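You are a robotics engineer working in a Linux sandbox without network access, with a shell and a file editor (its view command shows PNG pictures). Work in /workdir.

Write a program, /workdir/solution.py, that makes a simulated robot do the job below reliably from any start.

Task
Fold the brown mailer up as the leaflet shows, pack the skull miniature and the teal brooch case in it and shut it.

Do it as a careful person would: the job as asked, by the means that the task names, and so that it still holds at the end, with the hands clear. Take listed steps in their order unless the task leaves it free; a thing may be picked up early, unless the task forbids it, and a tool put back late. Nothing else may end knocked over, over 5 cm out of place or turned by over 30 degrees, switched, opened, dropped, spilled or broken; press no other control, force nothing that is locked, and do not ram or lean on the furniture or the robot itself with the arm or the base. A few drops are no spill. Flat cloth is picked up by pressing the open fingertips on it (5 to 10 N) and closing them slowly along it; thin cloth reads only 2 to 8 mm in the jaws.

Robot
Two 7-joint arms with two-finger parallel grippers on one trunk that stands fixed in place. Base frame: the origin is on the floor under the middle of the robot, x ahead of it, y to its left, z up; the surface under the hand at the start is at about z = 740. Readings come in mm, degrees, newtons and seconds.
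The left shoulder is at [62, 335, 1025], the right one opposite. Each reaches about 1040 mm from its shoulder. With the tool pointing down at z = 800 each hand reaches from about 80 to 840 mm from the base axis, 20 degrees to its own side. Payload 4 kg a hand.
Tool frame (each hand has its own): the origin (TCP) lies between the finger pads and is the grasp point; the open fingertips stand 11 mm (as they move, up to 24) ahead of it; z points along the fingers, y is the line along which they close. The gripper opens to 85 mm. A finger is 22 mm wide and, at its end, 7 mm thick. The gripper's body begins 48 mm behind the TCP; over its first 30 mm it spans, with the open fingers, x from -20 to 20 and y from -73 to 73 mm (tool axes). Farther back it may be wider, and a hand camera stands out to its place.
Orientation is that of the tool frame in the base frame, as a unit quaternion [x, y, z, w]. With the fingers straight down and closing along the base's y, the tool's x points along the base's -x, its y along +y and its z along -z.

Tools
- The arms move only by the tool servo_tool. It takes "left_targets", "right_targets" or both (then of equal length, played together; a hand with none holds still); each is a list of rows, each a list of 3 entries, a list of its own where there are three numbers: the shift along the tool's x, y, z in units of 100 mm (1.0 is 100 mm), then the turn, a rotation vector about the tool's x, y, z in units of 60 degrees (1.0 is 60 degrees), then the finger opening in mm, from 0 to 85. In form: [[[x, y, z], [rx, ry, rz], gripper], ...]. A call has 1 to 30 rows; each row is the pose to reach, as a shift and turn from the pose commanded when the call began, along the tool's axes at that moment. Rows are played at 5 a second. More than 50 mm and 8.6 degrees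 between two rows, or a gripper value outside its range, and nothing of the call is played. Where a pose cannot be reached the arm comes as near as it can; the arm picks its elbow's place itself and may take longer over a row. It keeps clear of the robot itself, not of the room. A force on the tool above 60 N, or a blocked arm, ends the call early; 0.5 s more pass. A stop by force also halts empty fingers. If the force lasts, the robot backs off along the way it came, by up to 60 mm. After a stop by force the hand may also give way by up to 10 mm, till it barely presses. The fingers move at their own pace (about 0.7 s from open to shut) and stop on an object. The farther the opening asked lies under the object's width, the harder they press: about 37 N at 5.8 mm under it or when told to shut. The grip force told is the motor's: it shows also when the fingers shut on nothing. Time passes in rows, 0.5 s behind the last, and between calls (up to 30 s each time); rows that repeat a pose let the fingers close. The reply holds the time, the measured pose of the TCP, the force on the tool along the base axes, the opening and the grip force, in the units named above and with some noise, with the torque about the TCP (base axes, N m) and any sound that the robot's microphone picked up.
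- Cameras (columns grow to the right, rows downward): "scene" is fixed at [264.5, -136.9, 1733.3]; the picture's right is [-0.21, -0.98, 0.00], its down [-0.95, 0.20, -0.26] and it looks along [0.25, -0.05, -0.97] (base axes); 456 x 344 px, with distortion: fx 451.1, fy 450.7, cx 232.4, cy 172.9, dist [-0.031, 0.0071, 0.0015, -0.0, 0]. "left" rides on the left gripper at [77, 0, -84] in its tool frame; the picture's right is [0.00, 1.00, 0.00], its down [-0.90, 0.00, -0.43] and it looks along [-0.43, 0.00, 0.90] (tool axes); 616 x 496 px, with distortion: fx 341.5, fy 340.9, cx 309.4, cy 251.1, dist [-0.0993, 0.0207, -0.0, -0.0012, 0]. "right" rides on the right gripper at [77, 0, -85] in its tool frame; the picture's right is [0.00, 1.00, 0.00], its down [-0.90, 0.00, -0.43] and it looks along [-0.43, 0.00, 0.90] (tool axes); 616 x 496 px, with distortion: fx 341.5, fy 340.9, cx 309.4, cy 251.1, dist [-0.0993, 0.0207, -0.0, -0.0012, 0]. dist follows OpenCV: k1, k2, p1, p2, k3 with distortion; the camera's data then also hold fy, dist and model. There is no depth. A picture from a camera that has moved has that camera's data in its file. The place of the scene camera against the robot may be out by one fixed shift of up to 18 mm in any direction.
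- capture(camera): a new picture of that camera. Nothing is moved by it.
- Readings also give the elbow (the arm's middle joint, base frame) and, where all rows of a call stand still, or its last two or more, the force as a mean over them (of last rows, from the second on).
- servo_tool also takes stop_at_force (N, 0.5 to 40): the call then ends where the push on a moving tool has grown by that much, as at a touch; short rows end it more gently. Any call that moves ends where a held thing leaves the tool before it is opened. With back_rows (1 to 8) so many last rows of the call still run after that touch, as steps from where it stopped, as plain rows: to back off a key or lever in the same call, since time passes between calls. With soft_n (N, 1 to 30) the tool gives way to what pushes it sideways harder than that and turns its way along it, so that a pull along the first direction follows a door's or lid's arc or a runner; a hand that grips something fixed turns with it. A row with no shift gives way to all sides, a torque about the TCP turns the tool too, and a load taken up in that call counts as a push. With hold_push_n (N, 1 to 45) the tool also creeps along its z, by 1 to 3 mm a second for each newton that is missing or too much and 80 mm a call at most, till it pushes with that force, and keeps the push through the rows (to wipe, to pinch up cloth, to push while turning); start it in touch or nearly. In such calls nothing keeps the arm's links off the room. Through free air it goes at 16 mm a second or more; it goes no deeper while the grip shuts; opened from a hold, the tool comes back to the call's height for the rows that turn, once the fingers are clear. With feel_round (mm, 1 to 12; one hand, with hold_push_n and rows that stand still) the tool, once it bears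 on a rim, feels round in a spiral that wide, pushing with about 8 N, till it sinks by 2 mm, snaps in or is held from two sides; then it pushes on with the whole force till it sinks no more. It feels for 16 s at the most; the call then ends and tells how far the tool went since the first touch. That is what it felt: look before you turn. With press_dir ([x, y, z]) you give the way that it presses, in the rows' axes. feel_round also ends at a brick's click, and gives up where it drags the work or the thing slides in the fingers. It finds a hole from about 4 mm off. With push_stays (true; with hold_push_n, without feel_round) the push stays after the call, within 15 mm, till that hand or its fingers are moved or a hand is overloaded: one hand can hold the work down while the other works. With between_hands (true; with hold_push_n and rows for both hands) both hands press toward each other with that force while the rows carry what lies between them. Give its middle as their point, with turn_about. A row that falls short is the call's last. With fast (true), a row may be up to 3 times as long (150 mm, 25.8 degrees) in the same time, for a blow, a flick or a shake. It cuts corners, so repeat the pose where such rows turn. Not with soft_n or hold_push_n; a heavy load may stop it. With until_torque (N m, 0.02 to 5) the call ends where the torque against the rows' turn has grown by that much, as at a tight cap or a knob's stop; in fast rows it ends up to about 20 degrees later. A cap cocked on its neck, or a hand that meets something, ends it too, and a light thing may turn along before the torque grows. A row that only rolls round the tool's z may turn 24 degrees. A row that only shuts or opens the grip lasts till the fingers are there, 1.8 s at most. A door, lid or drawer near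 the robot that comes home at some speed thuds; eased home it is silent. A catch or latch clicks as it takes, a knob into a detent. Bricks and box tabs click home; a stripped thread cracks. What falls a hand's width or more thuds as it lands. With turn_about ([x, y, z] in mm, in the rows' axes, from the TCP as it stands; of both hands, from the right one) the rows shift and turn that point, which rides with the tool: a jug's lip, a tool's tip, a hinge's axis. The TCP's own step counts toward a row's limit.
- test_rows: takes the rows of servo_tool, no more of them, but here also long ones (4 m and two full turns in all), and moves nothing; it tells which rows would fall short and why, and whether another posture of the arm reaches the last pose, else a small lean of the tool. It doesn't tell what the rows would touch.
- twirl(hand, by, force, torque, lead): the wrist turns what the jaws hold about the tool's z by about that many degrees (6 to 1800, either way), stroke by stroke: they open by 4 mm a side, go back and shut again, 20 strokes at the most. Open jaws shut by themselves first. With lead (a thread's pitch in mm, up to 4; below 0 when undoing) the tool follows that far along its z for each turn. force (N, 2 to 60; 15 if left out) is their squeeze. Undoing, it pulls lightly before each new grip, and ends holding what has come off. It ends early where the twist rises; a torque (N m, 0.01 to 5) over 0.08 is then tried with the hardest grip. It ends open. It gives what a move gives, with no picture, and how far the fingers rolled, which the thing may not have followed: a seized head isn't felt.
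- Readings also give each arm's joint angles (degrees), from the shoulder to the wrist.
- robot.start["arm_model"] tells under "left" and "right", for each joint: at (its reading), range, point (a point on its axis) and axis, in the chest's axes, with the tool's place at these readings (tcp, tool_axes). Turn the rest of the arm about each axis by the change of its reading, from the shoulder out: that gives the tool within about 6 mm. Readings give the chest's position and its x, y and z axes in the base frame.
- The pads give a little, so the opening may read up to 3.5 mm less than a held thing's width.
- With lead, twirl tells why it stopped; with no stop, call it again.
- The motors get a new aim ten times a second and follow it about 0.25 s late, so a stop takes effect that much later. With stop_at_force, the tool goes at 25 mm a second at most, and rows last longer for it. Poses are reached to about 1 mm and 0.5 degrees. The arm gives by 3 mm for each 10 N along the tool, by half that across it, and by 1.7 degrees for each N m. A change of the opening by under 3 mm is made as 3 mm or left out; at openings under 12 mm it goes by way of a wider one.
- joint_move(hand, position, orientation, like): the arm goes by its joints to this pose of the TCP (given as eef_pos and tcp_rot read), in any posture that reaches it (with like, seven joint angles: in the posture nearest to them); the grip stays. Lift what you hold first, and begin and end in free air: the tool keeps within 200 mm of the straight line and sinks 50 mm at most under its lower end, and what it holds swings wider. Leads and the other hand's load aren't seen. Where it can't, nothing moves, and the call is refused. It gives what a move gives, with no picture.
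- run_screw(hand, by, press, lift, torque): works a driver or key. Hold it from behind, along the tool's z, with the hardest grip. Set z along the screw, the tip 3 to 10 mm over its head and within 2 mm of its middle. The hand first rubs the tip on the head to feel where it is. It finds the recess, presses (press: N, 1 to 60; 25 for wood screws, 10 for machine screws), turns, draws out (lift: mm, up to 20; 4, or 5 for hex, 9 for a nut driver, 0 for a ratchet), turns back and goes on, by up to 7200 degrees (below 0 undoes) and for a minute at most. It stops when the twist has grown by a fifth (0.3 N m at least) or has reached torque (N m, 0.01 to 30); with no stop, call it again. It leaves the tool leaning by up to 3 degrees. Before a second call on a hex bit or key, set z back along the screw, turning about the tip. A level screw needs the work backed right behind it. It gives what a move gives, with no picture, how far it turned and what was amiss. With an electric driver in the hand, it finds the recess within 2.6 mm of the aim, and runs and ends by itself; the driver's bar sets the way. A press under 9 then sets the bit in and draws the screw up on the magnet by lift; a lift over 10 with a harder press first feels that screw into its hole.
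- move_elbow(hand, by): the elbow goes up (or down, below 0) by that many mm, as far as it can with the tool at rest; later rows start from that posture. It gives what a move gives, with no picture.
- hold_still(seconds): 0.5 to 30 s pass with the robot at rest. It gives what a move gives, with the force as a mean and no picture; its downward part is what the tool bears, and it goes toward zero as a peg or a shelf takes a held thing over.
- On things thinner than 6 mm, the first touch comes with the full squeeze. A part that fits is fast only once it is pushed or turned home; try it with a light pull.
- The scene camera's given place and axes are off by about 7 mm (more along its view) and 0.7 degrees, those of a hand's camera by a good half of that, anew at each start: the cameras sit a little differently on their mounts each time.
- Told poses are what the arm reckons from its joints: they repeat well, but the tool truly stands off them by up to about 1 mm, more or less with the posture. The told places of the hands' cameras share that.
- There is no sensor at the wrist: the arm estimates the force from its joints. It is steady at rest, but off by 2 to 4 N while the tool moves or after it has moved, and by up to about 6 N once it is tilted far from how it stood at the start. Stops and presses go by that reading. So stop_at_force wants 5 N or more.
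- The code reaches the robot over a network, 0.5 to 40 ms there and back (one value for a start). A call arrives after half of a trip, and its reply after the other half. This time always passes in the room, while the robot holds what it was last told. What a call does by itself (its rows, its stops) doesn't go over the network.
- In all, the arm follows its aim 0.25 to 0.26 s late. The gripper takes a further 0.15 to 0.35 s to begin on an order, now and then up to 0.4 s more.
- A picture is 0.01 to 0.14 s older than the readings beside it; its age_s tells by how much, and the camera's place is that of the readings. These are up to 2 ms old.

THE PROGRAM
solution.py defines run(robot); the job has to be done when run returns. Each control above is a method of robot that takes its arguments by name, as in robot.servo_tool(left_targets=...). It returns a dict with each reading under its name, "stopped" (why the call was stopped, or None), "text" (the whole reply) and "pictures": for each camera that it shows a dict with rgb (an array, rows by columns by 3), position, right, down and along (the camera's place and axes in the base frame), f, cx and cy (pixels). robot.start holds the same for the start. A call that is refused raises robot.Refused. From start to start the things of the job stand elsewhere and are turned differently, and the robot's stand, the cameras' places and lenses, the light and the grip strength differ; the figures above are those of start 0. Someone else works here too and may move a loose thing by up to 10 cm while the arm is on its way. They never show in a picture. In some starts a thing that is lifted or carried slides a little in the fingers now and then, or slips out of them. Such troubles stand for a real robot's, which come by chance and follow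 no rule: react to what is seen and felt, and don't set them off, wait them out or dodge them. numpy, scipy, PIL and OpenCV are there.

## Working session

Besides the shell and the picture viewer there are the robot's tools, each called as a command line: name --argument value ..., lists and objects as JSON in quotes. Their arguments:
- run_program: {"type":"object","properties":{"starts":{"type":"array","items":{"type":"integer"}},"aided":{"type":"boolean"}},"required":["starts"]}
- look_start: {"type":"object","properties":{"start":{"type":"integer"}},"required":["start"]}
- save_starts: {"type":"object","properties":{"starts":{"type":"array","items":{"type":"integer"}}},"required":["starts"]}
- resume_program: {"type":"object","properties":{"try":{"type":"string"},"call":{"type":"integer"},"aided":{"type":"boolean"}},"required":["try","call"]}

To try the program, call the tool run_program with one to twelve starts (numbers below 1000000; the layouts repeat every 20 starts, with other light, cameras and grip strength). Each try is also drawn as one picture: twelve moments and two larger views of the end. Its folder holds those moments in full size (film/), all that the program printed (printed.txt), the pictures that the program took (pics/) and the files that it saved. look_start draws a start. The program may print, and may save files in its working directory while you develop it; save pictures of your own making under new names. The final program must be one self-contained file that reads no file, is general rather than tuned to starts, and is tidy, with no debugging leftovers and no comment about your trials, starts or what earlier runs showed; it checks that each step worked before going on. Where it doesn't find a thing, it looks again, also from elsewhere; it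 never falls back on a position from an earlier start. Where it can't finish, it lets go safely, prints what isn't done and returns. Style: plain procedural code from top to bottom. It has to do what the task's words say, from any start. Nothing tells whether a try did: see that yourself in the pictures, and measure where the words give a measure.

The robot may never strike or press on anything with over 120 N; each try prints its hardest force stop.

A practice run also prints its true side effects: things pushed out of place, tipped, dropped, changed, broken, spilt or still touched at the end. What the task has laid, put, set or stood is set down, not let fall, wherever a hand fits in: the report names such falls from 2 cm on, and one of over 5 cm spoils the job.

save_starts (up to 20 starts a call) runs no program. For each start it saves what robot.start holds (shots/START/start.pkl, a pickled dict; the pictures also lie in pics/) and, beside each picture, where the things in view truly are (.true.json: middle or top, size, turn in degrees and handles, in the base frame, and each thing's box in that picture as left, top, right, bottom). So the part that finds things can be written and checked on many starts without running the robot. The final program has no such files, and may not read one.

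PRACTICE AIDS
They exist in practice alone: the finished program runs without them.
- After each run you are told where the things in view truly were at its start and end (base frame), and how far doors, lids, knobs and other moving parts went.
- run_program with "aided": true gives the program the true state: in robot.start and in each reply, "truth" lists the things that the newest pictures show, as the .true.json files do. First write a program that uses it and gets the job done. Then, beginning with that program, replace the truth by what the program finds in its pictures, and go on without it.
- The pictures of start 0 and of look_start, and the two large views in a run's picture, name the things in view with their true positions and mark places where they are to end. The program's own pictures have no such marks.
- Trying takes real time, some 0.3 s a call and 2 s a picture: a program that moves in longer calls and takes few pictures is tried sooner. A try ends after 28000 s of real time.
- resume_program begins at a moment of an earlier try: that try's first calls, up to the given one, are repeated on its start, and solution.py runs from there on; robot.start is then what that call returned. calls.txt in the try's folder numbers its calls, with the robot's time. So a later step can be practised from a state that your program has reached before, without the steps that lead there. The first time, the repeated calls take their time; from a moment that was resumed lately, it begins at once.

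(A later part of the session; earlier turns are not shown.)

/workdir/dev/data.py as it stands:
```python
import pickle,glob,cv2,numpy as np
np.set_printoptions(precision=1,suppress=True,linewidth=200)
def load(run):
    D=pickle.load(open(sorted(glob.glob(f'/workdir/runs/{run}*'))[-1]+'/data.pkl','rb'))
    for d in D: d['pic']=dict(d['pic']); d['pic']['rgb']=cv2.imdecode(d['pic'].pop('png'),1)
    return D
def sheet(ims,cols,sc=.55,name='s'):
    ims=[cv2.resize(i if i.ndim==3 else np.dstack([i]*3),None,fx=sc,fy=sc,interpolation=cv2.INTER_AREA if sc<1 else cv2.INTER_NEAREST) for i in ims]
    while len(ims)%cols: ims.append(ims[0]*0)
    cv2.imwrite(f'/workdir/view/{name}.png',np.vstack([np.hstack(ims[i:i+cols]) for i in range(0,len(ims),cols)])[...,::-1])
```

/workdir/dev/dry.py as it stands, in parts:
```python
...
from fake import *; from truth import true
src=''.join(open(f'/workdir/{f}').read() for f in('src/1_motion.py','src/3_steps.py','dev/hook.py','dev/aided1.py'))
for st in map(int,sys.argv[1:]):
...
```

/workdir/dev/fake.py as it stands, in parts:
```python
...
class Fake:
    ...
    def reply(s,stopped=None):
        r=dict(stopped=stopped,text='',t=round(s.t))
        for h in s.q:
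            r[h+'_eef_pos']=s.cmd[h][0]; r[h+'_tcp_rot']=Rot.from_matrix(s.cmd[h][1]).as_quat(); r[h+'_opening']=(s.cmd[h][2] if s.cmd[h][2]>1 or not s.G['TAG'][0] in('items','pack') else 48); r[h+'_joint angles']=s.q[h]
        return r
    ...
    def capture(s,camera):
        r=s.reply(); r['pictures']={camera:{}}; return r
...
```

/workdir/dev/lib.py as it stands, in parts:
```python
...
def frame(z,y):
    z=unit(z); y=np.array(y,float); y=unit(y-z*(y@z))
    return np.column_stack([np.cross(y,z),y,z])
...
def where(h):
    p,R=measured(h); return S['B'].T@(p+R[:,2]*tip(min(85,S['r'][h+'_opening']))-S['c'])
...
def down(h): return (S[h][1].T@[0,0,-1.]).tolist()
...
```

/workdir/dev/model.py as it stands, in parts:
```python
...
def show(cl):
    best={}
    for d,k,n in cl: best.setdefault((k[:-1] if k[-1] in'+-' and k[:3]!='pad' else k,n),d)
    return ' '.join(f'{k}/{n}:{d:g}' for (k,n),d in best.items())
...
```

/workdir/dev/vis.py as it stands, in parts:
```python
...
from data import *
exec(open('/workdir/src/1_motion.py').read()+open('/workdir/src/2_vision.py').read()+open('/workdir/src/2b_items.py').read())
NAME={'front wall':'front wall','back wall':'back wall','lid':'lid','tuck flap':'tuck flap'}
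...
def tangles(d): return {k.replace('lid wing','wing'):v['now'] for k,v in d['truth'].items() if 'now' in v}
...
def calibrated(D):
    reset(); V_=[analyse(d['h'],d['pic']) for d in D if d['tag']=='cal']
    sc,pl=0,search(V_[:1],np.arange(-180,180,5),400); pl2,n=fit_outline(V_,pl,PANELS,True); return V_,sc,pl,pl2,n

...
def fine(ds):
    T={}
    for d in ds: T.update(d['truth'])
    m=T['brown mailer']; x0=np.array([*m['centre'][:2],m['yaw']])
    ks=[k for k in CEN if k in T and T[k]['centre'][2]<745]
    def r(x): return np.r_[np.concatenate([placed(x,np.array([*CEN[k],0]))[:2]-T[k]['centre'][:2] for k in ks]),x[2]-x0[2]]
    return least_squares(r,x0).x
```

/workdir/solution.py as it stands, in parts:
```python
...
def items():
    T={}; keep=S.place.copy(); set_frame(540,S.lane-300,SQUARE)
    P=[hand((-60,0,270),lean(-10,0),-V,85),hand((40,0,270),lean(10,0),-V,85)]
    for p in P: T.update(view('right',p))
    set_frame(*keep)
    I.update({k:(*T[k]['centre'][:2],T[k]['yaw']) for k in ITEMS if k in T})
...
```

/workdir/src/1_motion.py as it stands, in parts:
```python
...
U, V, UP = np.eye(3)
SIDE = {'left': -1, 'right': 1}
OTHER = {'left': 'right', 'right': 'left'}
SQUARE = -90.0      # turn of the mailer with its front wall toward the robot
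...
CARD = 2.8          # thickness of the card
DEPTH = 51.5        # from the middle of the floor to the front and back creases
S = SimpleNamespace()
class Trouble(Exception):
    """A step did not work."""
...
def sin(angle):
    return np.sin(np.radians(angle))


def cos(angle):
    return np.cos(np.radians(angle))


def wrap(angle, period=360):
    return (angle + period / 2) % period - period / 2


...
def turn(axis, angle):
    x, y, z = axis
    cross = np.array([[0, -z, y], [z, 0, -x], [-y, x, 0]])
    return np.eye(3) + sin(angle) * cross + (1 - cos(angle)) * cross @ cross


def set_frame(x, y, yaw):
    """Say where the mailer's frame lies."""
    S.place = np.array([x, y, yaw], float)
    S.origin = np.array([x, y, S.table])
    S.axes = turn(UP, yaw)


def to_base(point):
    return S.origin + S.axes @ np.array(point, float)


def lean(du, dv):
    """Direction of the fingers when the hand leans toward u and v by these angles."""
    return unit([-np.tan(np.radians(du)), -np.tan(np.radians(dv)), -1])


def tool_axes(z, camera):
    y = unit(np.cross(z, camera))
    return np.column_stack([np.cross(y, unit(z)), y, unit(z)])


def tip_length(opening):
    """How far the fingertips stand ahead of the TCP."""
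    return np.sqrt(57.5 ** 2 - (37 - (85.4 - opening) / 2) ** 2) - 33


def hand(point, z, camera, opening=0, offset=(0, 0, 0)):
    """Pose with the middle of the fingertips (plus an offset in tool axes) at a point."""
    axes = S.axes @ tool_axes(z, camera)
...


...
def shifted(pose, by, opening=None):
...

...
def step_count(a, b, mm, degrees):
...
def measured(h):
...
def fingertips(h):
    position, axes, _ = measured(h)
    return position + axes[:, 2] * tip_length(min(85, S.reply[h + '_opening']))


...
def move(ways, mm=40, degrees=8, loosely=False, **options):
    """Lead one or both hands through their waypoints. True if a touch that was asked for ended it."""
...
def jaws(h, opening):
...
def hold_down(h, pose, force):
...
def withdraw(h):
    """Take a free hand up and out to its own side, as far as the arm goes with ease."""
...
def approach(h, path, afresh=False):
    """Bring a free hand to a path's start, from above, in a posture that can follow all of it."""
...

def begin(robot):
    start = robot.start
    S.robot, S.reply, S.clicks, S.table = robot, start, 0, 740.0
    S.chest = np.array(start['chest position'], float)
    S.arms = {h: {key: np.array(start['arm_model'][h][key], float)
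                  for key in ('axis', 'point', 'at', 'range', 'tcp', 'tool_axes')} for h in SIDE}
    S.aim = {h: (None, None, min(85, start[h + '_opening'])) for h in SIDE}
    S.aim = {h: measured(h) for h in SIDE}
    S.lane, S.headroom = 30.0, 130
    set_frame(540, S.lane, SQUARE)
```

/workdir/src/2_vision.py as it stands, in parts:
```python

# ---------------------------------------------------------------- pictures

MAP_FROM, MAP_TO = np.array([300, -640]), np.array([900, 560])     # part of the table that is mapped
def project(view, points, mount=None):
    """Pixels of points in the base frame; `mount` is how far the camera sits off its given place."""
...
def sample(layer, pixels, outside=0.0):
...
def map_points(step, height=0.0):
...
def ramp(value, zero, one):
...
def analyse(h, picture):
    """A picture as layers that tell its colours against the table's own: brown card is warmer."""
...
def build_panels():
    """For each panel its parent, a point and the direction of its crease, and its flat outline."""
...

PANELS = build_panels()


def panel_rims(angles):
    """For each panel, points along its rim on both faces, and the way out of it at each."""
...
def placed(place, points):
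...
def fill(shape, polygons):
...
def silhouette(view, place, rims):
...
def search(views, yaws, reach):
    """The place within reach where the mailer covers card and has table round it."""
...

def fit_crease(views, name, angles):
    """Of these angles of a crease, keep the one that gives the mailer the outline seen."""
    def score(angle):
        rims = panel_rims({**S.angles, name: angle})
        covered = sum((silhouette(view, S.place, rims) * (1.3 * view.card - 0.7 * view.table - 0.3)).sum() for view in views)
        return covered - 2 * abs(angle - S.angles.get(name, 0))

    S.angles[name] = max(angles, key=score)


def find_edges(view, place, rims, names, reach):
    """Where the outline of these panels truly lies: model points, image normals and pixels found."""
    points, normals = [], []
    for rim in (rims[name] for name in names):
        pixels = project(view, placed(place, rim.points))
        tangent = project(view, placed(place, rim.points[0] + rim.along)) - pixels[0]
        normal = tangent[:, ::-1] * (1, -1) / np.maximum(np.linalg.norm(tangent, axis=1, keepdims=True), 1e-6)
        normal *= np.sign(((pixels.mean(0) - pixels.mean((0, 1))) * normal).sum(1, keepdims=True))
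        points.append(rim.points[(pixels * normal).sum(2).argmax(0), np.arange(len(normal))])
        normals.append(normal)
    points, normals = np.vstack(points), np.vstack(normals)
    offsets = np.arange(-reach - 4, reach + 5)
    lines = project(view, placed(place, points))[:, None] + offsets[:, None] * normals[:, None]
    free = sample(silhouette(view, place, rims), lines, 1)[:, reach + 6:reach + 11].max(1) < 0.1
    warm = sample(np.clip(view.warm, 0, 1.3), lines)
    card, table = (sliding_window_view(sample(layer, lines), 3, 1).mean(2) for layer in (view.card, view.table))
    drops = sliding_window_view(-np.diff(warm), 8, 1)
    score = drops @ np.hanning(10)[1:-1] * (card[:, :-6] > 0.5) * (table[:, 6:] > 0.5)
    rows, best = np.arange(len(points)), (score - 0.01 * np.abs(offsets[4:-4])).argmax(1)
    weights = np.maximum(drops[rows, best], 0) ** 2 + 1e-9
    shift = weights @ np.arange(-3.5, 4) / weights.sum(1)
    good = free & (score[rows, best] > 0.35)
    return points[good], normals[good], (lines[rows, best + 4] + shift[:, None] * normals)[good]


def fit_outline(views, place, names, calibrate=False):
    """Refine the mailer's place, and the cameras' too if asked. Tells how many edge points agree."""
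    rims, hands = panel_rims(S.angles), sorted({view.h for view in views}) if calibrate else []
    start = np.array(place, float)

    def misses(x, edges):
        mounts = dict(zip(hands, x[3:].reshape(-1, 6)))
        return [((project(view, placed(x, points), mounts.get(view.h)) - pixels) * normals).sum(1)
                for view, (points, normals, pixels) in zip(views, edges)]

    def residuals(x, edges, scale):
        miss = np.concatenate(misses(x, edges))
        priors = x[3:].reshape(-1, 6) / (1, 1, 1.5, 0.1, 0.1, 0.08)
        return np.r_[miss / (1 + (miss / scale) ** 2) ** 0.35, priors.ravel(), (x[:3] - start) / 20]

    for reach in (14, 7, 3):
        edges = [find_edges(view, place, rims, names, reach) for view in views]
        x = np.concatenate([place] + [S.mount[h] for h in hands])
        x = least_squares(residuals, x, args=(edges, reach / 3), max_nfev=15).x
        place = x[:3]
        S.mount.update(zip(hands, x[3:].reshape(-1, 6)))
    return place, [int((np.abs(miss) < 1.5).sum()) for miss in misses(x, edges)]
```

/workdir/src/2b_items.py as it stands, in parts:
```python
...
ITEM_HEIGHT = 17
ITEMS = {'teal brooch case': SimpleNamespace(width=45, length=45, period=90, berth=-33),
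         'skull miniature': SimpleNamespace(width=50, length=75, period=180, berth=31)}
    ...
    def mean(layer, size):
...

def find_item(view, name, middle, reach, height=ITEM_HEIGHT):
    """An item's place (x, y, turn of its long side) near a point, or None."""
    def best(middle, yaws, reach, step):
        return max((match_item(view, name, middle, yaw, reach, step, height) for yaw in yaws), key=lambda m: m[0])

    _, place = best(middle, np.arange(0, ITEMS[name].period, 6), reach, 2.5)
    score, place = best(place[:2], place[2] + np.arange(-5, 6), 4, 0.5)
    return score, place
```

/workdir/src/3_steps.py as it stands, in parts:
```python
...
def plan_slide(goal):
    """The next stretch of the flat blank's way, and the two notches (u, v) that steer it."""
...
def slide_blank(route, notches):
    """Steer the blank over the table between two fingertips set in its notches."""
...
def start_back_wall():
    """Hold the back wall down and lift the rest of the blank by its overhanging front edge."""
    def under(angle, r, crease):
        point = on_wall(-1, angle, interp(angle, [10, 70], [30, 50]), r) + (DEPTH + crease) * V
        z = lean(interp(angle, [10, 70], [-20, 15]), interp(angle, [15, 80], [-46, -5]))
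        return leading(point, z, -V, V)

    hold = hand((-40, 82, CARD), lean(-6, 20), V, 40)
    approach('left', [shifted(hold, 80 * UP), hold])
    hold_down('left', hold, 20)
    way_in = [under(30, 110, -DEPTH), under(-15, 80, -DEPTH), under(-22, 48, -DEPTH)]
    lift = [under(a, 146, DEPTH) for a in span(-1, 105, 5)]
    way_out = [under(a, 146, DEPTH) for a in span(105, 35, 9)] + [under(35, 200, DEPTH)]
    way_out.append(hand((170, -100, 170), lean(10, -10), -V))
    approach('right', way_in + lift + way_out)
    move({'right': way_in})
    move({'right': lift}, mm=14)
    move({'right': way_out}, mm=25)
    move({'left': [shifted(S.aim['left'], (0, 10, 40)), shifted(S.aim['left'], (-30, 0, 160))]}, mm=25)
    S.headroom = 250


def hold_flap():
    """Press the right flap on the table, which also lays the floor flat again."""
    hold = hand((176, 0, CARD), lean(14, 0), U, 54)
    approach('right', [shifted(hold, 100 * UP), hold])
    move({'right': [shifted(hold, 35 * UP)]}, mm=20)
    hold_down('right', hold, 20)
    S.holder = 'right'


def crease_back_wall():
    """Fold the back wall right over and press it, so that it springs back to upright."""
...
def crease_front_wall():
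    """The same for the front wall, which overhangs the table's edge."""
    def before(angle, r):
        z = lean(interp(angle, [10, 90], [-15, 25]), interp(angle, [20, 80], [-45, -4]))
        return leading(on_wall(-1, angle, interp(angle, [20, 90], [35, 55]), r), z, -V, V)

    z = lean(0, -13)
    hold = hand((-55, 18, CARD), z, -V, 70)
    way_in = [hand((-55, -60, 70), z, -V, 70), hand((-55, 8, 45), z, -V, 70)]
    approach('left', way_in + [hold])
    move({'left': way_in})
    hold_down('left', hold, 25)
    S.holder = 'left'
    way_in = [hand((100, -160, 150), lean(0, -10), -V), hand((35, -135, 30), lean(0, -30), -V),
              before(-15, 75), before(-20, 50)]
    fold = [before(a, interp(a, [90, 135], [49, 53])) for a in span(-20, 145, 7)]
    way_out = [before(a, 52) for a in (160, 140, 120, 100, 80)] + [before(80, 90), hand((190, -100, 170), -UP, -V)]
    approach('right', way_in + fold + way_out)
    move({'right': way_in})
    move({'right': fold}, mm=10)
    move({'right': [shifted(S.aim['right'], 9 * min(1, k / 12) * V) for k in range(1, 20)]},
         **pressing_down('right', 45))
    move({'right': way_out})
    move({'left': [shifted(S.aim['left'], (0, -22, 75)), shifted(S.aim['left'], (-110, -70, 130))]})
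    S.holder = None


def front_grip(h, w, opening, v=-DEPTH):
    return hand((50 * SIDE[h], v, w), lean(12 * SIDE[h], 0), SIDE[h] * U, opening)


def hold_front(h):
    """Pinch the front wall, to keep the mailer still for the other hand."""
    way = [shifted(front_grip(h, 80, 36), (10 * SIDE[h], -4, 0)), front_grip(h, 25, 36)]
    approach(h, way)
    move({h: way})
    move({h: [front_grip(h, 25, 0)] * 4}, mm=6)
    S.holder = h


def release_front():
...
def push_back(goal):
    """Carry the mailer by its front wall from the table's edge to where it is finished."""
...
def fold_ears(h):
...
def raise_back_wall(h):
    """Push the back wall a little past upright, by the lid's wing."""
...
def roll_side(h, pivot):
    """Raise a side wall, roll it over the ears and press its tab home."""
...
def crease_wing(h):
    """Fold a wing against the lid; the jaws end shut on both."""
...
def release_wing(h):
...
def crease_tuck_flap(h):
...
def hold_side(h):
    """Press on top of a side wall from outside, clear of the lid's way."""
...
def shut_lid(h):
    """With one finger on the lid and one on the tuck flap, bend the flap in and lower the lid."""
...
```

```bash
cd /workdir; python - <<'E'
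p='dev/vis.py'; s=open(p).read()
s=s.replace("    def r(x): return","    if not ks: return x0\n    def r(x): return")
open(p,'w').write(s)
E
cat > dev/t4.py <<'E'
from vis import *
import itertools
import matplotlib
E
python -c "import matplotlib" ; cat > dev/t4.py <<'E'
from vis import *
import itertools
cv2.setNumThreads(1)
def curves(views,name,angles):
    out=[]
    for a in angles:
        rims=panel_rims({**S.angles,name:a}); row=[]
        for view in views:
            reg=(silhouette(view,S.place,rims)*(1.3*view.card-.7*view.table-.3)).sum()
            rim=rims[name]; mid=rim.points.mean(0)
            px=project(view,placed(S.place,mid[None])); tg=project(view,placed(S.place,(mid+rim.along)[None]))-px
            n=tg[...,::-1]*(1,-1)/np.maximum(np.linalg.norm(tg,axis=2,keepdims=True),1e-6)
            L=[sample(view.light,px+k*n) for k in(-4,-2,0,2,4)]
            e=np.clip(np.ptp(L,axis=0)/.4,0,1).mean()
            row+=[reg,e]
        out.append(row)
    return np.array(out)
for run in sys.argv[1:]:
    D=load(run); calibrated(D); T={}
    for tag,ds in itertools.groupby(D,lambda d:d['tag']):
        ds=[d for d in ds if d['pic']['along'][2]<-.8]
        for d in ds: T.update(tangles(d))
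        names={'wings':('left wing','right wing','tuck flap'),'earsL':('left front ear','left back ear'),'earsR':('right front ear','right back ear')}.get(tag)
        if not names: continue
        S.angles=dict(T); vs=[analyse(d['h'],d['pic']) for d in ds]; set_frame(*fine(ds))
        A=np.arange(-30,131,10)
        for k in names:
            c=curves(vs,k,A); print(run,k,T[k])
            for i,v in enumerate(vs):
                print('  ',v.h[0],'reg',((c[:,2*i]-c[:,2*i].max())/10).round().astype(int),'edge',(c[:,2*i+1]*100).round().astype(int))
print(A)
E
python dev/t4.py 047_start15 047_start9
```

```text
047_start15 left front ear 87.2
   l reg [-58 -40 -22  -1   0   0   0   0   0   0   0   0   0   0   0   0   0] edge [42 49 70 65 42 42 43 44 49 55 65 77 91 61 51 48 43]
047_start15 left back ear 81.6
   l reg [ -99 -101  -98  -85  -63  -43  -26  -14   -7   -2    0    0    0    0   -1   -1   -1] edge [49 49 54 54 49 42 42 44 51 65 56 64 66 46 40 39 39]
047_start15 right front ear 87.5
   r reg [-65 -46 -26  -2   0   0   0   0   0   0   0   0   0   0   0   0   0] edge [42 49 65 66 45 43 45 48 50 58 70 92 92 62 52 49 45]
047_start15 right back ear 82.0
   r reg [-41 -45 -53 -65 -62 -48 -33 -21 -10  -3   0  -1  -1   0   0   0   0] edge [70 66 64 65 57 52 53 56 65 75 69 86 73 54 51 49 44]
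047_start15 left wing 100.0
   l reg [-330 -327 -312 -288 -251 -204 -148  -81  -21   -5   -6   -3   -4   -1   -1    0    0] edge [ 41  42  45  47  48  51  60  73  71  75  78  71  80 100  78  71  66]
   r reg [-68 -69 -68 -66 -53 -50 -42 -20  -3   0  -7 -17 -17 -14 -49 -79 -97] edge [62 73 74 66 64 67 66 68 63 67 67 77 83 83 72 76 74]
047_start15 right wing 103.5
   l reg [ -37  -36  -40  -56  -83 -107 -115 -115 -108  -99  -84  -63  -34    0   -8  -40  -58] edge [70 74 68 65 68 70 65 59 58 59 58 65 76 87 77 75 66]
   r reg [-352 -341 -320 -288 -242 -185 -117  -40   -5   -4   -2   -2   -2   -2    0    0    0] edge [45 46 48 50 52 61 69 77 84 84 78 75 82 92 81 67 64]
047_start15 tuck flap 48.0
   l reg [-773 -753 -728 -676 -571 -460 -255  -70    0  -58  -90 -107 -102  -87  -68  -52  -49] edge [50 50 48 51 54 60 41 64 91 70 62 59 63 67 77 86 82]
   r reg [-858 -790 -697 -575 -417 -281 -172  -86  -22    0   -7  -14  -21  -48  -68  -80  -86] edge [58 58 60 55 56 59 56 58 95 69 67 69 75 76 81 87 87]
047_start9 left front ear 87.9
   l reg [-58 -40 -22  -2   0   0   0   0   0   0   0   0   0   0   0   0   0] edge [40 46 61 76 48 45 46 46 50 58 68 77 86 61 52 50 44]
047_start9 left back ear 82.7
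   l reg [-137 -137 -134 -118  -93  -67  -43  -24  -10   -1    0    0    0    0    0    0   -1] edge [46 49 53 54 46 43 41 44 49 59 52 62 66 43 40 38 37]
047_start9 right front ear 87.1
   r reg [-52 -36 -19  -1   0   0   0   0   0   0   0   0   0   0   0   0   0] edge [ 43  50  64  58  46  44  46  50  53  60  72  85 100  76  60  53  46]
047_start9 right back ear 81.4
   r reg [-52 -59 -75 -78 -66 -52 -35 -21 -11  -3  -1   0   0   0   0   0   0] edge [61 53 46 49 47 45 45 47 55 62 62 87 81 55 49 46 43]
047_start9 left wing 100.0
   l reg [-342 -334 -318 -293 -255 -205 -147  -78  -18   -6   -5   -4   -3   -1    0    0    0] edge [41 42 44 45 50 56 62 74 70 75 82 70 75 99 79 72 65]
   r reg [-57 -56 -54 -59 -69 -87 -93 -92 -89 -73 -53 -28  -1   0 -28 -54 -75] edge [73 74 73 66 66 70 71 64 63 65 61 70 82 82 68 73 78]
047_start9 right wing 103.4
   l reg [ -53  -53  -57  -70  -96 -114 -117 -115 -108  -98  -82  -60  -32    0  -26  -57  -73] edge [81 72 67 68 65 67 64 60 61 62 59 68 80 86 73 73 64]
   r reg [-310 -302 -293 -266 -229 -184 -129  -61  -12   -6   -4   -3   -3   -2    0    0    0] edge [42 44 45 46 49 53 66 80 75 88 85 77 72 79 85 69 64]
047_start9 tuck flap 48.2
   l reg [-650 -610 -546 -462 -407 -319 -188  -75    0  -59  -93 -104  -99  -84  -64  -49  -52] edge [48 52 53 51 58 53 68 71 88 63 60 65 59 63 79 85 79]
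   r reg [-883 -828 -741 -616 -449 -294 -145  -36    0  -14  -49  -73  -86  -74  -59  -57  -62] edge [52 53 53 54 57 53 55 66 95 67 66 72 72 76 83 88 83]
[-30 -20 -10   0  10  20  30  40  50  60  70  80  90 100 110 120 130]Traceback (most recent call last):
  File "<string>", line 1, in <module>
    import matplotlib
ModuleNotFoundError: No module named 'matplotlib'
```

```bash
cd /workdir; python - <<'E'
p='src/2_vision.py'; s=open(p).read()
a=s.index('def fit_crease('); b=s.index('    offsets = np.arange(-reach - 4')
s=s[:a]+'''def outer_rim(view, place, rim):
    """A panel's rim on whichever face is seen outermost, and the outward normals in the picture."""
    pixels = project(view, placed(place, rim.points))
    tangent = project(view, placed(place, rim.points[0] + rim.along)) - pixels[0]
    normals = tangent[:, ::-1] * (1, -1) / np.maximum(np.linalg.norm(tangent, axis=1, keepdims=True), 1e-6)
    normals *= np.sign(((pixels.mean(0) - pixels.mean((0, 1))) * normals).sum(1, keepdims=True))
    return rim.points[(pixels * normals).sum(2).argmax(0), np.arange(len(normals))], normals


def fit_crease(views, name):
    """Find how far a crease is folded: the mailer must cover card, and the panel's rim must show."""
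    def score(angle):
        rims, total = panel_rims({**S.angles, name: angle}), -1.5 * abs(angle - S.angles.get(name, 0))
        for view in views:
            points, normals = outer_rim(view, S.place, rims[name])
            across = project(view, placed(S.place, points))[:, None] + np.arange(-5, 2)[:, None] * normals[:, None]
            total += 600 * ramp(np.ptp(sample(view.light, across), axis=1), 0, 0.4).mean()
            total += (silhouette(view, S.place, rims) * (1.3 * view.card - 0.7 * view.table - 0.3)).sum()
        return total

    first, last = CREASE_RANGES[name.split()[-1]]
    coarse = max(np.arange(first, last + 1, 6), key=score)
    S.angles[name] = max(coarse + np.arange(-4, 5, 2), key=score)


def find_edges(view, place, rims, names, reach):
    """Where the outline of these panels truly lies: model points, image normals and pixels found."""
    points, normals = map(np.vstack, zip(*(outer_rim(view, place, rims[name]) for name in names)))
'''+s[b:]
s=s.replace("PANELS = build_panels()\n","""PANELS = build_panels()
CREASE_RANGES = {'wall': (0, 150), 'top': (0, 96), 'ear': (-42, 120), 'lid': (-18, 90), 'wing': (0, 132), 'flap': (0, 108)}
""")
s+='''

def locate(views, creases):
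    """Update the mailer's place and the angles of these creases. False if it is not seen well."""
    flat = not any(S.angles.values())
    steady = [name for name in PANELS if flat or re.search('floor|front wall|outer|top|inner', name)]
    for name in creases:
        fit_crease(views, name)
    guesses = S.place, search(views, S.place[2] + np.arange(-32, 33, 4), 140)
    place, agreeing = max((fit_outline(views, guess, steady) for guess in guesses), key=lambda fit: fit[1])
    if agreeing < 30:
        return False
    set_frame(*place[:2], wrap(place[2]))
    for name in creases:
        fit_crease(views, name)
    return True


def free_table(views, height=0.0):
    """A map (4 mm cells) of where any view shows bare table; stains and crumbs count as such."""
    bare = np.max([sample(view.table, project(view, map_points(4, height))) for view in views], axis=0)
    return cv2.medianBlur((bare > 0.5).astype(np.uint8), 5)


def measure_table(views):
    """Find the table's front edge, and a lane for the work that is clear of what stands to the left."""
    points, bare = map_points(4), free_table(views)
    x, y = points[:, 0, 0], points[0, :, 1]
    blank = fill(bare.shape, [(placed(S.place, rim.corners)[:, :2] - MAP_FROM)[:, ::-1] / 4
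                              for rim in panel_rims({}).values()])
    blank = cv2.dilate(blank, np.ones((5, 5))) > 0
    beside = ~blank & (np.abs(y - S.place[1]) < 300)
    share = (bare * beside).sum(1) / beside.sum(1)
    S.edge = x[np.argmax(share > 0.5 * share.max())] - 2
    taken = 1 - (bare | blank)[(x > S.edge + 20) & (x < S.edge + 300)].mean(0)
    S.lane = min(80, y[np.argmax((taken > 0.4) & (y > S.place[1]) | (y > 400))] - 250)
'''
s=s.replace("return place, [int((np.abs(miss) < 1.5).sum()) for miss in misses(x, edges)]","return place, (np.abs(np.concatenate(misses(x, edges))) < 1.5).sum()")
open(p,'w').write(s)
E
cat > dev/t3.py <<'E'
from vis import *
import itertools
cv2.setNumThreads(1)
YP=[305,305,405,305,355,305,255,405,355,405,355,355,355,305,255,355,255,355,355,355]
LR=lambda n,a:{f'{h} {n}':a for h in SIDE}
def roll(h): return {h+' outer wall':90,h+' wall top':94,h+' inner wall':85,h+' front ear':89,h+' back ear':89}
ST={'slide':({},[]),'bw1':({'back wall':39},['back wall']),'bw2':({'back wall':91,**LR('back ear',-39)},['back wall']),
 'fw':({'front wall':89,**LR('front ear',-30)},['back wall','front wall']),'push':({},['back wall']),
 'earsL':({'left front ear':86,'left back ear':83,'back wall':80},['back wall','left front ear','left back ear']),
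 'earsR':({'right front ear':86,'right back ear':83},['back wall','right front ear','right back ear']),
 'nudge':({'back wall':91},['back wall']),'rollR':(roll('right'),['right outer wall','right wall top']),'rollL':(roll('left'),['left outer wall','left wall top']),
 'wings':({**LR('wing',102),'tuck flap':48},['lid','left wing','right wing','tuck flap']),'hold':({},[]),'shut':({'lid':91,'tuck flap':88},['lid','tuck flap','left wing','right wing'])}
SH=lambda n:''.join(w[0] for w in n.split()).upper()
for run in sys.argv[1:]:
    D=load(run); V_,sc,pl,pl2,n=calibrated(D); set_frame(*pl2); measure_table(V_); print('##',run,pl2-fine([d for d in D if d['tag']=='cal']),S.edge,S.lane,YP[int(run.split('start')[1])%20]-291)
    for tag,ds in itertools.groupby(D,lambda d:d['tag']):
        if tag not in ST: continue
        ds=[d for d in ds if d['pic']['along'][2]<-.8]
        if tag=='slide': ds=ds[-1:]
        S.angles.update(ST[tag][0]); set_frame(*ds[0]['place']); T={}
        for d in ds: T.update(tangles(d))
        vs=[analyse(d['h'],d['pic']) for d in ds]; t=time.time()
        ok=locate(vs,ST[tag][1])
        tr=fine(ds); print(tag,ok,S.place-tr,' '.join(f"{SH(k)}={S.angles[k]:.0f}/{T.get(k,np.nan):.0f}" for k in ST[tag][1]),end=' | ')
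    print()
E
(python dev/t3.py 047_start9 047_start15 047_start12 > /tmp/a.txt &  python dev/t3.py 047_start6 046_start6 046_start9 > /tmp/b.txt; wait); cat /tmp/a.txt /tmp/b.txt
```

```text
## 047_start9 [ 0.2 -0.2 -0.1] 414.0 80 114
slide True [ 1.  -0.   0.1]  | bw1 True [0.6 0.9 0.1] BW=40/39 | bw2 True [ 0.1  1.  -0. ] BW=92/92 | fw True [ 0.   0.8 -0.1] BW=86/86 FW=88/89 | push True [0.8 0.4 0.3] BW=86/86 | earsL True [1.1 0.6 0.1] BW=80/80 LFE=86/88 LBE=86/83 | earsR True [-0.   0.6 -0.1] BW=80/79 RFE=88/87 RBE=84/81 | nudge True [-0.9  0.6  0.1] BW=92/91 | rollR True [-0.5  2.4  0. ] ROW=90/nan RWT=100/90 | rollL True [0.6 0.3 0. ] LOW=90/90 LWT=94/94 | wings True [ 0.5 -1.1  0.5] L=-4/-1 LW=98/100 RW=104/103 TF=50/48 | hold True [ 1.  -0.8  0.6]  | shut True [ 0.9 -1.4 -0.3] L=92/91 TF=84/88 LW=110/100 RW=106/103 | 
## 047_start15 [ 0.2 -0.9  0.3] 418.0 66.0 64
slide True [0.1 0.6 0.2]  | bw1 True [-0.4  0.5  0.2] BW=38/38 | bw2 True [0.3 0.8 0.1] BW=94/92 | fw True [ 1.  -0.4  0.2] BW=92/91 FW=88/89 | push True [0.9 0.5 0.4] BW=90/89 | earsL True [0.6 0.1 0.4] BW=80/80 LFE=84/87 LBE=88/82 | earsR True [ 1.  -1.  -0.1] BW=82/80 RFE=86/88 RBE=84/82 | nudge True [ 1.  -1.8 -0.1] BW=92/91 | rollR True [ 0.8 -0.   0.4] ROW=90/nan RWT=100/94 | rollL True [ 1.3 -0.4  0.2] LOW=90/90 LWT=96/94 | wings True [ 1.6 -1.2  0.9] L=-2/-1 LW=50/100 RW=108/104 TF=46/48 | hold True [ 1.5 -0.7  0.8]  | shut True [ 1.5 -1.3  0. ] L=90/92 TF=88/88 LW=110/100 RW=102/103 | 
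## 047_start12 [ 0.1  0.2 -0.1] 414.0 70.0 64
slide True [-1.1  2.3  0. ]  | 
## 047_start6 [ 0.7  1.1 -0.3] 418.0 -34.0 -36
slide True [ 1.1  0.6 -0.2]  | bw1 True [ 0.6  1.4 -0.2] BW=42/41 | bw2 True [ 0.7  1.5 -0.1] BW=94/92 | fw True [ 0.7  0.7 -0.3] BW=90/90 FW=88/89 | push True [ 1.3  1.7 -0. ] BW=90/89 | earsL True [ 1.6  1.9 -0.1] BW=80/80 LFE=84/88 LBE=84/81 | earsR True [ 0.6 -0.4 -0.6] BW=78/78 RFE=86/87 RBE=84/82 | nudge True [ 0.4 -0.3 -0.5] BW=92/91 | rollR True [ 1.4  0.6 -0.4] ROW=90/nan RWT=-4/94 | rollL True [ 1.1  0.4 -0.3] LOW=90/90 LWT=100/94 | wings True [ 1.6  0.4 -0.3] L=-2/-1 LW=102/99 RW=106/103 TF=44/48 | hold True [ 1.5  0.1 -0.2]  | shut True [ 1.7  0.  -0.2] L=90/91 TF=86/89 LW=106/99 RW=102/103 | 
## 046_start6 [ 0.8  0.9 -0.2] 418.0 -34.0 -36
slide True [ 1.   1.1 -0.2]  | bw1 True [-0.1  2.2 -0.5] BW=32/40 | bw2 True [ 1.1  1.2 -0.2] BW=134/134 | fw True [ 7.4  2.5 -2.6] BW=116/102 FW=14/-2 | push False [-69.3 -26.9  -3.3] BW=100/152 | earsL True [ 1.5  1.7 -0.4] BW=154/157 LFE=-2/1 LBE=106/-70 | 
## 046_start9 [ 0.2 -0.2 -0.1] 414.0 80 114
slide True [0.5 0.2 0.1]  | bw1 True [-0.   0.4  0.1] BW=38/39 | bw2 True [0.4 0.8 0.2] BW=132/132 | fw True [-0.1  0.2 -0.1] BW=112/103 FW=10/0 | push False [-67.2 -45.6 -13.4] BW=94/151 | earsL True [1.6 0.4 0.2] BW=154/154 LFE=-4/0 LBE=120/-58 | earsR True [-0.8  0.4  0.3] BW=132/100 RFE=4/1 RBE=-46/nan | 
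```

```bash
cd /workdir; python - <<'E'
p='src/2_vision.py'; s=open(p).read()
s=s.replace("""        for view in views:
            points, normals = outer_rim(view, S.place, rims[name])""","""        for view in [view for view in views if view.h in name] or views:
            points, normals = outer_rim(view, S.place, rims[name])""")
s=s.replace("-1.5 * abs(angle","-2 * abs(angle")
open(p,'w').write(s)

p='src/1_motion.py'; s=open(p).read()
a=s.index('def begin(robot):')
s=s[:a].rstrip()+'\n'
open(p,'w').write(s)

p='src/2b_items.py'; s=open(p).read()
a=s.index('def find_item(')
s=s[:a]+'''def find_item(views, name, middle, reach, height=ITEM_HEIGHT):
    """An item's place (x, y, turn of its long side) near a point, or None."""
    def best(view, middle, yaws, reach, step):
        return max((match_item(view, name, middle, yaw, reach, step, height) for yaw in yaws), key=lambda m: m[0])

    fits = []
    for view in views:
        _, place = best(view, middle, np.arange(0, ITEMS[name].period, 6), reach, 2.5)
        fits.append(best(view, place[:2], place[2] + np.arange(-5, 6), 4, 0.5))
    score, place = max(fits, key=lambda fit: fit[0])
    return place if score > 0.75 else None
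'''
open(p,'w').write(s)

p='src/3_steps.py'; s=open(p).read()
s=s.replace("""    S.headroom = 250

""","""    S.headroom = 250
    set_frame(*S.place + (15, -6, 0))

""")
s=s.replace("""    hold_down('right', hold, 20)
    S.holder = 'right'
""","""    hold_down('right', hold, 20)
""")
s=s.replace("""    hold_down('left', hold, 25)
    S.holder = 'left'
""","""    hold_down('left', hold, 25)
""")
s=s.replace("""(-110, -70, 130))]})
    S.holder = None
""","""(-110, -70, 130))]})
""")
s=s.replace("""    way = [shifted(front_grip(h, 80, 36), (10 * SIDE[h], -4, 0)), front_grip(h, 25, 36)]
""","""    if S.holder == h:
        return
    release_front()
    way = [shifted(front_grip(h, 80, 36), (10 * SIDE[h], -4, 0)), front_grip(h, 25, 36)]
""")
s=s.replace("""def front_grip(h, w, opening, v=-DEPTH):
    return hand((50 * SIDE[h], v, w)""","""def front_grip(h, w, opening):
    return hand((50 * SIDE[h], -DEPTH, w)""")
open(p,'w').write(s)
E
cat > src/4_job.py <<'E'


# ---------------------------------------------------------------- looking

def look(h, pose):
    if step_count(S.aim[h], pose, 1, 1) > 1:
        approach(h, [pose])
    return analyse(h, S.robot.capture(camera=h)['pictures'][h])


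def look_pose(h):
    """Beside and above the mailer, with the camera on the side where it is already."""
    s = SIDE[h]
    if S.aim[h][1][0, 0] > 0.5:
        return hand((140 * s, -35, 240), lean(20 * s, -10), V, 85)
    return hand((140 * s, 10, 240), lean(20 * s, 0), -V, 85)


def inspect(hands, *creases):
    """Find the mailer's place anew, and tell how far these creases are folded."""
    views = []
    for out, back, up in ((0, 0, 0), (10, -40, 50), (50, 20, 30)):
        views += [look(h, shifted(look_pose(h), (out * SIDE[h], back, up))) for h in hands]
        if locate(views, creases):
            return np.array([S.angles[name] for name in creases])
    raise Trouble('the mailer is not to be seen')


def survey():
    """Look at the flat blank from all round. That also tells how the cameras sit on the hands."""
    for _ in range(3):
        views = []
        for h, s in SIDE.items():
            poses = [hand((0, 0, 240), lean(0, -25), V, 85), hand((60 * s, 50, 200), lean(15 * s, -5), V, 85),
                     hand((0, 10, 220), -UP, -s * U, 85), hand((60 * s, 0, 150), -UP, -V, 85),
                     hand((110 * s, 20, 240), lean(20 * s, 0), -V, 85)]
            withdraw(OTHER[h]) if h == 'right' or views else None
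            approach(h, poses)
            views += [look(h, pose) for pose in poses]
        guess = search(views[::3], np.arange(-180, 180, 5), 500)
        place, agreeing = fit_outline(views, guess, PANELS, calibrate=True)
        if agreeing > 400:
            set_frame(*place[:2], wrap(place[2]))
            return measure_table(views)
        S.mount = {h: np.zeros(6) for h in SIDE}
        set_frame(S.place[0], np.clip(guess[1], -150, 150), SQUARE)
        withdraw('right')
    raise Trouble('the mailer is not to be seen')


def find_items(names):
    """Look over the table on the right until these items are found. Returns the views."""
    views, S.items = [], {}
    for x, y, tilt in ((0, -240, -10), (0, -340, 10), (-40, -120, 10), (50, -400, 0), (0, 60, 20)):
        axes = turn(UP, SQUARE) @ tool_axes(lean(tilt, 0), -V)
        views.append(look('right', (np.array([S.edge + 120 + x, S.lane + y, S.table + 290]), axes, 85)))
        if len(views) > 1:
            for name in set(names) - set(S.items):
                place = find_item(views, name, (S.edge + 130, S.lane + y), 260)
                if place is not None:
                    S.items[name] = place
            if len(S.items) == len(names):
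                return views
    raise Trouble('not found: the ' + ', the '.join(set(names) - set(S.items)))


# ---------------------------------------------------------------- handling the items

def item_pose(name, place, w, opening, tilt=0):
    """The right hand across an item's width, with its fingertips w over the table."""
    axes = turn(UP, place[2]) @ turn(V, tilt) @ tool_axes(lean(0, -10), -V)
    return np.r_[place[:2], S.table + w] - axes[:, 2] * tip_length(ITEMS[name].width), axes, opening


def grip_place(name):
    """The item's place with a turn that is easy for the wrist and leaves room for the fingers."""
    def ease(yaw):
        fingers = place[:2] + np.outer((1, -1), (-sin(yaw), cos(yaw))) * (ITEMS[name].width / 2 + 15)
        room = [np.linalg.norm(fingers - other[:2], axis=1).min() for key, other in S.items.items() if key != name]
        return min(room + [65]) - abs(yaw - SQUARE) / 10

    place = S.items[name]
    yaws = SQUARE + np.unique(wrap(place[2] - SQUARE + np.array([0, ITEMS[name].period % 180]), 180))
    return np.r_[place[:2], max(yaws, key=ease)]


def holds(name):
    return abs(S.reply['right_opening'] - ITEMS[name].width) < 5 and S.aim['right'][2] == 0


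def pick_up(name, onward):
    """Take an item, looking at it again on the way down. False if it is gone or not gripped."""
    width, place = ITEMS[name].width, grip_place(name)
    approach('right', [item_pose(name, place, w, 85) for w in (110, 7, 35)] + onward)
    for w in (110, 50):
        move({'right': [item_pose(name, place, w, 85)]})
        found = find_item([look('right', S.aim['right'])], name, place[:2], 20)
        if found is None:
            return False
        place = np.r_[found[:2], place[2] + wrap(found[2] - place[2], ITEMS[name].period)]
    move({'right': [item_pose(name, place, 28, width + 22)]})
    if not move({'right': [item_pose(name, place, 7, width + 22)]}, stop_at_force=10):
        jaws('right', 0)
    if not holds(name):
        jaws('right', width + 22)
    move({'right': [item_pose(name, place, 32, S.aim['right'][2])]})
    return holds(name)


def set_down(name, pose, gap):
    """Lower the held item until it touches or reaches this pose, and draw the fingers off it."""
    move({'right': [pose]}, mm=3, stop_at_force=12)
    jaws('right', ITEMS[name].width + gap)
    position, axes, opening = S.aim['right']
    move({'right': [(position - 30 * axes[:, 2], axes, opening)]}, mm=20)


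def parking_spot(name, views):
    """The nearest roomy place on the table that is out of the way of the folding."""
    points = map_points(4)
    room = 4 * cv2.distanceTransform(cv2.medianBlur(free_table(views), 7), cv2.DIST_L2, 5)
    for key, other in S.items.items():
        distance = np.linalg.norm(points[..., :2] - other[:2], axis=2)
        room = np.minimum(room, distance - 45) if key != name else np.where(distance < 45, np.maximum(room, 30), room)
    x, beyond = points[..., 0] - S.edge, S.lane - points[..., 1]
    score = np.minimum(room, 70) - 0.1 * beyond - 0.02 * np.abs(x - 110) - 1e3 * ((np.abs(x - 115) > 55) | (beyond < 345))
    return np.r_[points[np.unravel_index(score.argmax(), score.shape)][:2], SQUARE]


def clear_the_way():
    """Put aside any item that lies where the blank or the right hand will come."""
    for _ in range(8):
        views = find_items(ITEMS)
        name = max(S.items, key=lambda key: S.items[key][1])
        if S.items[name][1] < S.lane - 310:
            return
        spot = parking_spot(name, views)
        way = [item_pose(name, spot, w, 0) for w in (32, 14, 7)]
        if pick_up(name, way):
            move({'right': way[:2]})
            if holds(name):
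                set_down(name, way[2], 22)
    raise Trouble('the items are in the way')


def look_inside():
    """The items that lie in the mailer, with their places in its frame."""
    inside, views = {}, []
    for u in (20, -10, 50):
        views.append(look('right', hand((u, -10, 160), lean(u / 4, -5), -V, 85)))
        for name in set(ITEMS) - set(inside):
            for height in (CARD + ITEM_HEIGHT, CARD + 2 * ITEM_HEIGHT):
                place = find_item(views[-1:], name, S.place[:2], 55, height)
                if place is not None:
                    inside[name] = S.axes.T @ np.r_[place[:2] - S.place[:2], 0]
                    break
        if set(inside) >= set(S.packed):
            break
    S.packed = inside


def pack(name):
    def over(u, w, tilt):
        return item_pose(name, np.r_[to_base((u, 3, 0))[:2], S.place[2]], w, 0, tilt)

    berth = ITEMS[name].berth
    for other in S.packed.values():
        berth = np.copysign(berth, -other[0])
    tilt = -12 * np.sign(berth)
    way = [over(190, 32, 0), over(150, 88, 0), over(berth / 2, 88, tilt), over(berth, 45, tilt), over(berth, 26, tilt)]
    find_items([key for key in ITEMS if key not in S.packed])
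    if pick_up(name, way):
        move({'right': way[:3]})
        if holds(name):
            move({'right': way[3:]}, mm=20)
            set_down(name, over(berth, 15, tilt), 7)
            move({'right': [shifted(way[2], 12 * UP, S.aim['right'][2])]}, mm=20)
            S.packed[name] = None
    look_inside()
    return name in S.packed


# ---------------------------------------------------------------- the steps, each with its check

def expect(**folds):
    """Say how the creases should now stand; the pictures are read with that in mind."""
    for ending, angle in folds.items():
        S.angles.update({name: angle for name in PANELS if name.endswith(ending.replace('_', ' '))})


def bring_to_edge():
    goal = np.array([S.edge + 46, S.lane, SQUARE])
    for _ in range(8):
        if (np.abs(wrap(S.place - goal)) < (12, 15, 4)).all():
            return True
        slide_blank(*plan_slide(goal))
        withdraw('right')
        inspect(['left'])
    return False


def fold_back_wall():
    if S.angles.get('back wall', 0) < 20:
        if not bring_to_edge():
            return False
        start_back_wall()
        expect(back_wall=39)
    hold_flap()
    if inspect(['left'], 'back wall')[0] < 20:
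        raise Trouble('the back wall stayed flat')
    crease_back_wall()
    expect(back_wall=91, back_ear=-39)
    return 78 < inspect(['left'], 'back wall')[0] < 108


def fold_front_wall():
    crease_front_wall()
    expect(front_wall=89, front_ear=-30)
    return 72 < inspect(['right', 'left'], 'front wall', 'back wall')[0] < 108


def draw_from_edge():
    goal = np.array([S.edge + 92, S.lane, SQUARE])
    push_back(goal)
    inspect(['left'])
    return (np.abs(wrap(S.place - goal)) < (15, 25, 6)).all()


def tuck_ears(h):
    if h == 'right':
        release_front()
        clear_the_way()
        inspect([h])
    hold_front(OTHER[h])
    fold_ears(h)
    expect(back_wall=81, **{h + '_front_ear': 86, h + '_back_ear': 83})
    return inspect([h], 'back wall', h + ' front ear', h + ' back ear')[1:].min() > 55


def stand_back_wall():
    hold_front('left')
    raise_back_wall('right')
    expect(back_wall=90)
    return inspect(['right'], 'back wall')[0] > 83


def lock_side(h):
    hold_front(OTHER[h])
    clicks = S.clicks
    roll_side(h, 205 if h == 'right' else 85)
    expect(**{h + '_outer_wall': 90, h + '_wall_top': 94, h + '_inner_wall': 85})
    if h == 'left':
        release_front()
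    wall = inspect(['left', 'right'] if h == 'left' else [h], h + ' outer wall')[0]
    return abs(wall - 90) < (12 if S.clicks > clicks else 4)


def bend_lid_flaps():
    hold_front('left')
    crease_wing('right')
    release_front()
    crease_tuck_flap('left')
    crease_wing('left')
    release_wing('right')
    release_wing('left')
    expect(wing=102, tuck_flap=48)
    _, flap, *wings = inspect(['left', 'right'], 'lid', 'tuck flap', 'left wing', 'right wing')
    return flap > 25 and min(wings) > 80


def shut():
    hold_side('right')
    inspect(['left'])
    shut_lid('left')
    move({'right': [shifted(S.aim['right'], (20, 0, 40))]})
    expect(lid=90, tuck_flap=88)
    lid, flap = inspect(['left', 'right'], 'lid', 'tuck flap')
    return lid > 82 and flap > 70


def let_go():
    """Open both hands a little and take them off the work."""
    for h in SIDE:
        try:
            for name in filter(holds, ITEMS if h == 'right' else ()):
                set_down(name, shifted(S.aim[h], (S.table + 7 - fingertips(h)[2]) * UP), 7)
            jaws(h, min(85, S.reply[h + '_opening'] + 20))
            position, axes, opening = S.aim[h]
            move({h: [(position - 60 * axes[:, 2], axes, opening)]}, mm=20, loosely=True)
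            withdraw(h)
        except (Trouble, S.robot.Refused) as trouble:
            print(f'The {h} hand is not clear: {trouble}')
    S.holder = None


def attempt(step, arguments, tries):
    """Do a step until it is seen to have worked."""
    for _ in range(tries):
        try:
            if step(*arguments):
                return True
        except (Trouble, S.robot.Refused) as trouble:
            print(f'Trouble: {trouble}')
            let_go()
            try:
                inspect(['left'])
            except (Trouble, S.robot.Refused):
                pass
    return False


def begin(robot):
    start = robot.start
    S.robot, S.reply, S.clicks, S.holder = robot, start, 0, None
    S.table, S.edge, S.lane, S.headroom = 740.0, None, 30.0, 130
    S.chest = np.array(start['chest position'], float)
    S.arms = {h: {key: np.array(start['arm_model'][h][key], float)
                  for key in ('axis', 'point', 'at', 'range', 'tcp', 'tool_axes')} for h in SIDE}
    S.aim = {h: (None, None, min(85, start[h + '_opening'])) for h in SIDE}
    S.aim = {h: measured(h) for h in SIDE}
    S.mount, S.tints = {h: np.zeros(6) for h in SIDE}, {h: [] for h in SIDE}
    S.angles, S.items, S.packed = {}, {}, {}
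    set_frame(540, S.lane, SQUARE)


STEPS = [('find the mailer', lambda: survey() or True, (), 1),
         ('make room for the mailer', lambda: clear_the_way() or True, (), 2),
         ('fold the back wall', fold_back_wall, (), 3),
         ('fold the front wall', fold_front_wall, (), 3),
         ('draw the mailer from the edge', draw_from_edge, (), 3),
         ('fold the left ears', tuck_ears, ('left',), 3),
         ('fold the right ears', tuck_ears, ('right',), 3),
         ('stand the back wall upright', stand_back_wall, (), 3),
         ('lock the right side', lock_side, ('right',), 3),
         ('lock the left side', lock_side, ('left',), 3),
         *((f'pack the {name}', pack, (name,), 6) for name in ITEMS),
         ('bend the flaps of the lid', bend_lid_flaps, (), 3),
         ('shut the lid', shut, (), 3)]


def run(robot):
    begin(robot)
    for i, (_, step, arguments, tries) in enumerate(STEPS):
        if not attempt(step, arguments, tries):
            let_go()
            print('Not done: ' + ', '.join(what for what, *_ in STEPS[i:]) + '.')
            return
    print('The mailer is folded, packed and shut.')
E
cat > dev/hook.py <<'E'

# ======== development hook
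import pickle, os, sys, time, traceback
np.set_printoptions(precision=1, suppress=True, linewidth=200)
class Proxy:
    def __init__(s, robot): s.robot=robot; s.start=robot.start; s.Refused=robot.Refused; s.n=0; s.truth={}
    def __getattr__(s, name):
        f=getattr(s.robot,name)
        def call(**kw):
            try: r=f(**kw)
            except s.Refused as e: log('  REFUSED',name,e); raise
            s.n+=1
            if 'truth' in r:
                t=r['truth']; t=t['things'] if isinstance(t,dict) else t
                if name=='capture': s.truth={x['name'].replace('brown mailer ',''):x for x in t}; TRUE.update(s.truth)
            ex=[l for l in r['text'].split('\n') if not l.startswith(('t:','left_','right_','chest','head pan','left joints allow','right joints allow')) and 'changed by as much' not in l and ('held thing' not in l or 'pack' in TAG[0] or 'room' in TAG[0]) and l.strip()]
            if 'stop_at_force' in kw: ex=[l for l in ex if not l.startswith('stopped')]
            if ex and name!='capture': log('  !',s.n,[l[:150] for l in ex])
            if name!='capture': CALLS.append((s.n,TAG[0],name,kw,{k:v for k,v in r.items() if k not in('pictures','truth')}))
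            if name=='capture':
                h=kw['camera']
                DATA.append(dict(n=s.n,tag=TAG[0],h=h,pic=r['pictures'][h],truth=s.truth,place=S.place.copy(),angles=dict(S.angles),mount=dict(S.mount),tints=[*S.tints[h]],
                    tcp={k:(S.reply[k+'_eef_pos'],S.reply[k+'_tcp_rot'],S.reply[k+'_opening']) for k in SIDE}))
            return r
        return call
CALLS=[]; DATA=[]; TAG=['']; TRUE={}
def log(*a):
    with open('log.txt','a') as f: print(*a,file=f)
SH=lambda n:''.join(w[0] for w in n.split()).upper()
def dump():
    for d in DATA:
        if 'rgb' in d['pic']:
            d['pic']=dict(d['pic']); d['pic']['png']=cv2.imencode('.png',d['pic'].pop('rgb'))[1]
    pickle.dump(CALLS,open('calls.pkl','wb')); pickle.dump(DATA,open('data.pkl','wb'))
T0=time.time()
_attempt,_inspect,_find_item,_run,_fit,_measure,_pick=attempt,inspect,find_item,run,fit_outline,measure_table,pick_up
class Done(BaseException): pass
def attempt(step,arguments,tries):
    TAG[0]=name=[w for w,s,a,_ in STEPS if s is step and a==arguments][0]
    if name==STOP: raise Done()
    pickle.dump({k:v for k,v in vars(S).items() if k not in('robot','reply')},open(f'state_{S.robot.n}.pkl','wb'))
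    log('==',name,'call',S.robot.n,'t',S.reply['t'],'clock',round(time.time()-T0))
    def logged(*a):
        try: ok=step(*a)
        except Trouble as e: log('  TROUBLE',S.robot.n,e); raise
        if not ok: log('  FAILED',S.robot.n); print('check failed:',name)
        return ok
    return _attempt(logged,arguments,tries)
AG=[]
def fit_outline(*a,**k):
    r=_fit(*a,**k); AG.append(int(r[1])); return r
def terr():
    m=TRUE.get('brown mailer'); return '' if m is None else wrap(S.place-(*m['centre'][:2],m['yaw']))
def inspect(hands,*creases):
    TRUE.clear(); AG.clear(); r=_inspect(hands,*creases); A={k.replace('lid wing','wing'):v['now'] for k,v in TRUE.items() if 'now' in v}
    log('   ',S.robot.n,S.place,terr(),AG,' '.join(f"{SH(k)}={S.angles[k]:.0f}/{A.get(k,np.nan):.0f}" for k in creases)); return r
def measure_table(views):
    _measure(views); log('   ',S.place,terr(),AG,'edge',S.edge,'lane',S.lane)
_match=match_item; SC=[]
def match_item(view,name,middle,yaw,reach,step,height):
    r=_match(view,name,middle,yaw,reach,step,height)
    if step<1: SC.append(r[0])
    return r
def find_item(views,name,middle,reach,*a):
    SC.clear(); p=_find_item(views,name,middle,reach,*a); t=S.robot.truth.get(name)
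    e='' if t is None else (t['centre'],t['yaw']) if p is None else np.r_[p[:2]-t['centre'][:2],wrap(p[2]-t['yaw'],90)]
    log('     ',S.robot.n,name[:5],reach,np.reshape(SC,(len(views),-1)).max(1).round(2).tolist().__repr__() if 0 else ' '.join(f'{x:.2f}' for x in np.reshape(SC,(len(views),-1)).max(1)),p,e); return p
def pick_up(*a):
    r=_pick(*a); log('      picked',S.robot.n,r,S.reply['right_opening']); return r
STOP=None; RESUME=None
def run(robot):
    global begin,STEPS
    robot=Proxy(robot)
    if RESUME:
        def begin(robot):
            vars(S).update(pickle.load(open(RESUME[0],'rb'))); S.robot=robot; S.reply=robot.start
        STEPS=STEPS[[w for w,*_ in STEPS].index(RESUME[1]):]
    try: _run(robot)
    except Done: pass
    except Exception: print(TAG[0],traceback.format_exc()[-900:])
    log('end t',S.reply['t'],'clock',round(time.time()-T0)); dump()
E
cat > dev/build.sh <<'E'
#!/bin/sh
# build.sh final | dev ["python line"]
cd /workdir
cat src/1_motion.py src/2_vision.py src/2b_items.py src/3_steps.py src/4_job.py > solution.py
if [ "$1" = dev ]; then cat dev/hook.py >> solution.py; printf '%s\n' "$2" >> solution.py; fi
python -m py_compile solution.py
E
chmod +x dev/build.sh; dev/build.sh dev "STOP='fold the back wall'"; wc solution.py
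```

```text
 1374  8000 61770 solution.py
```

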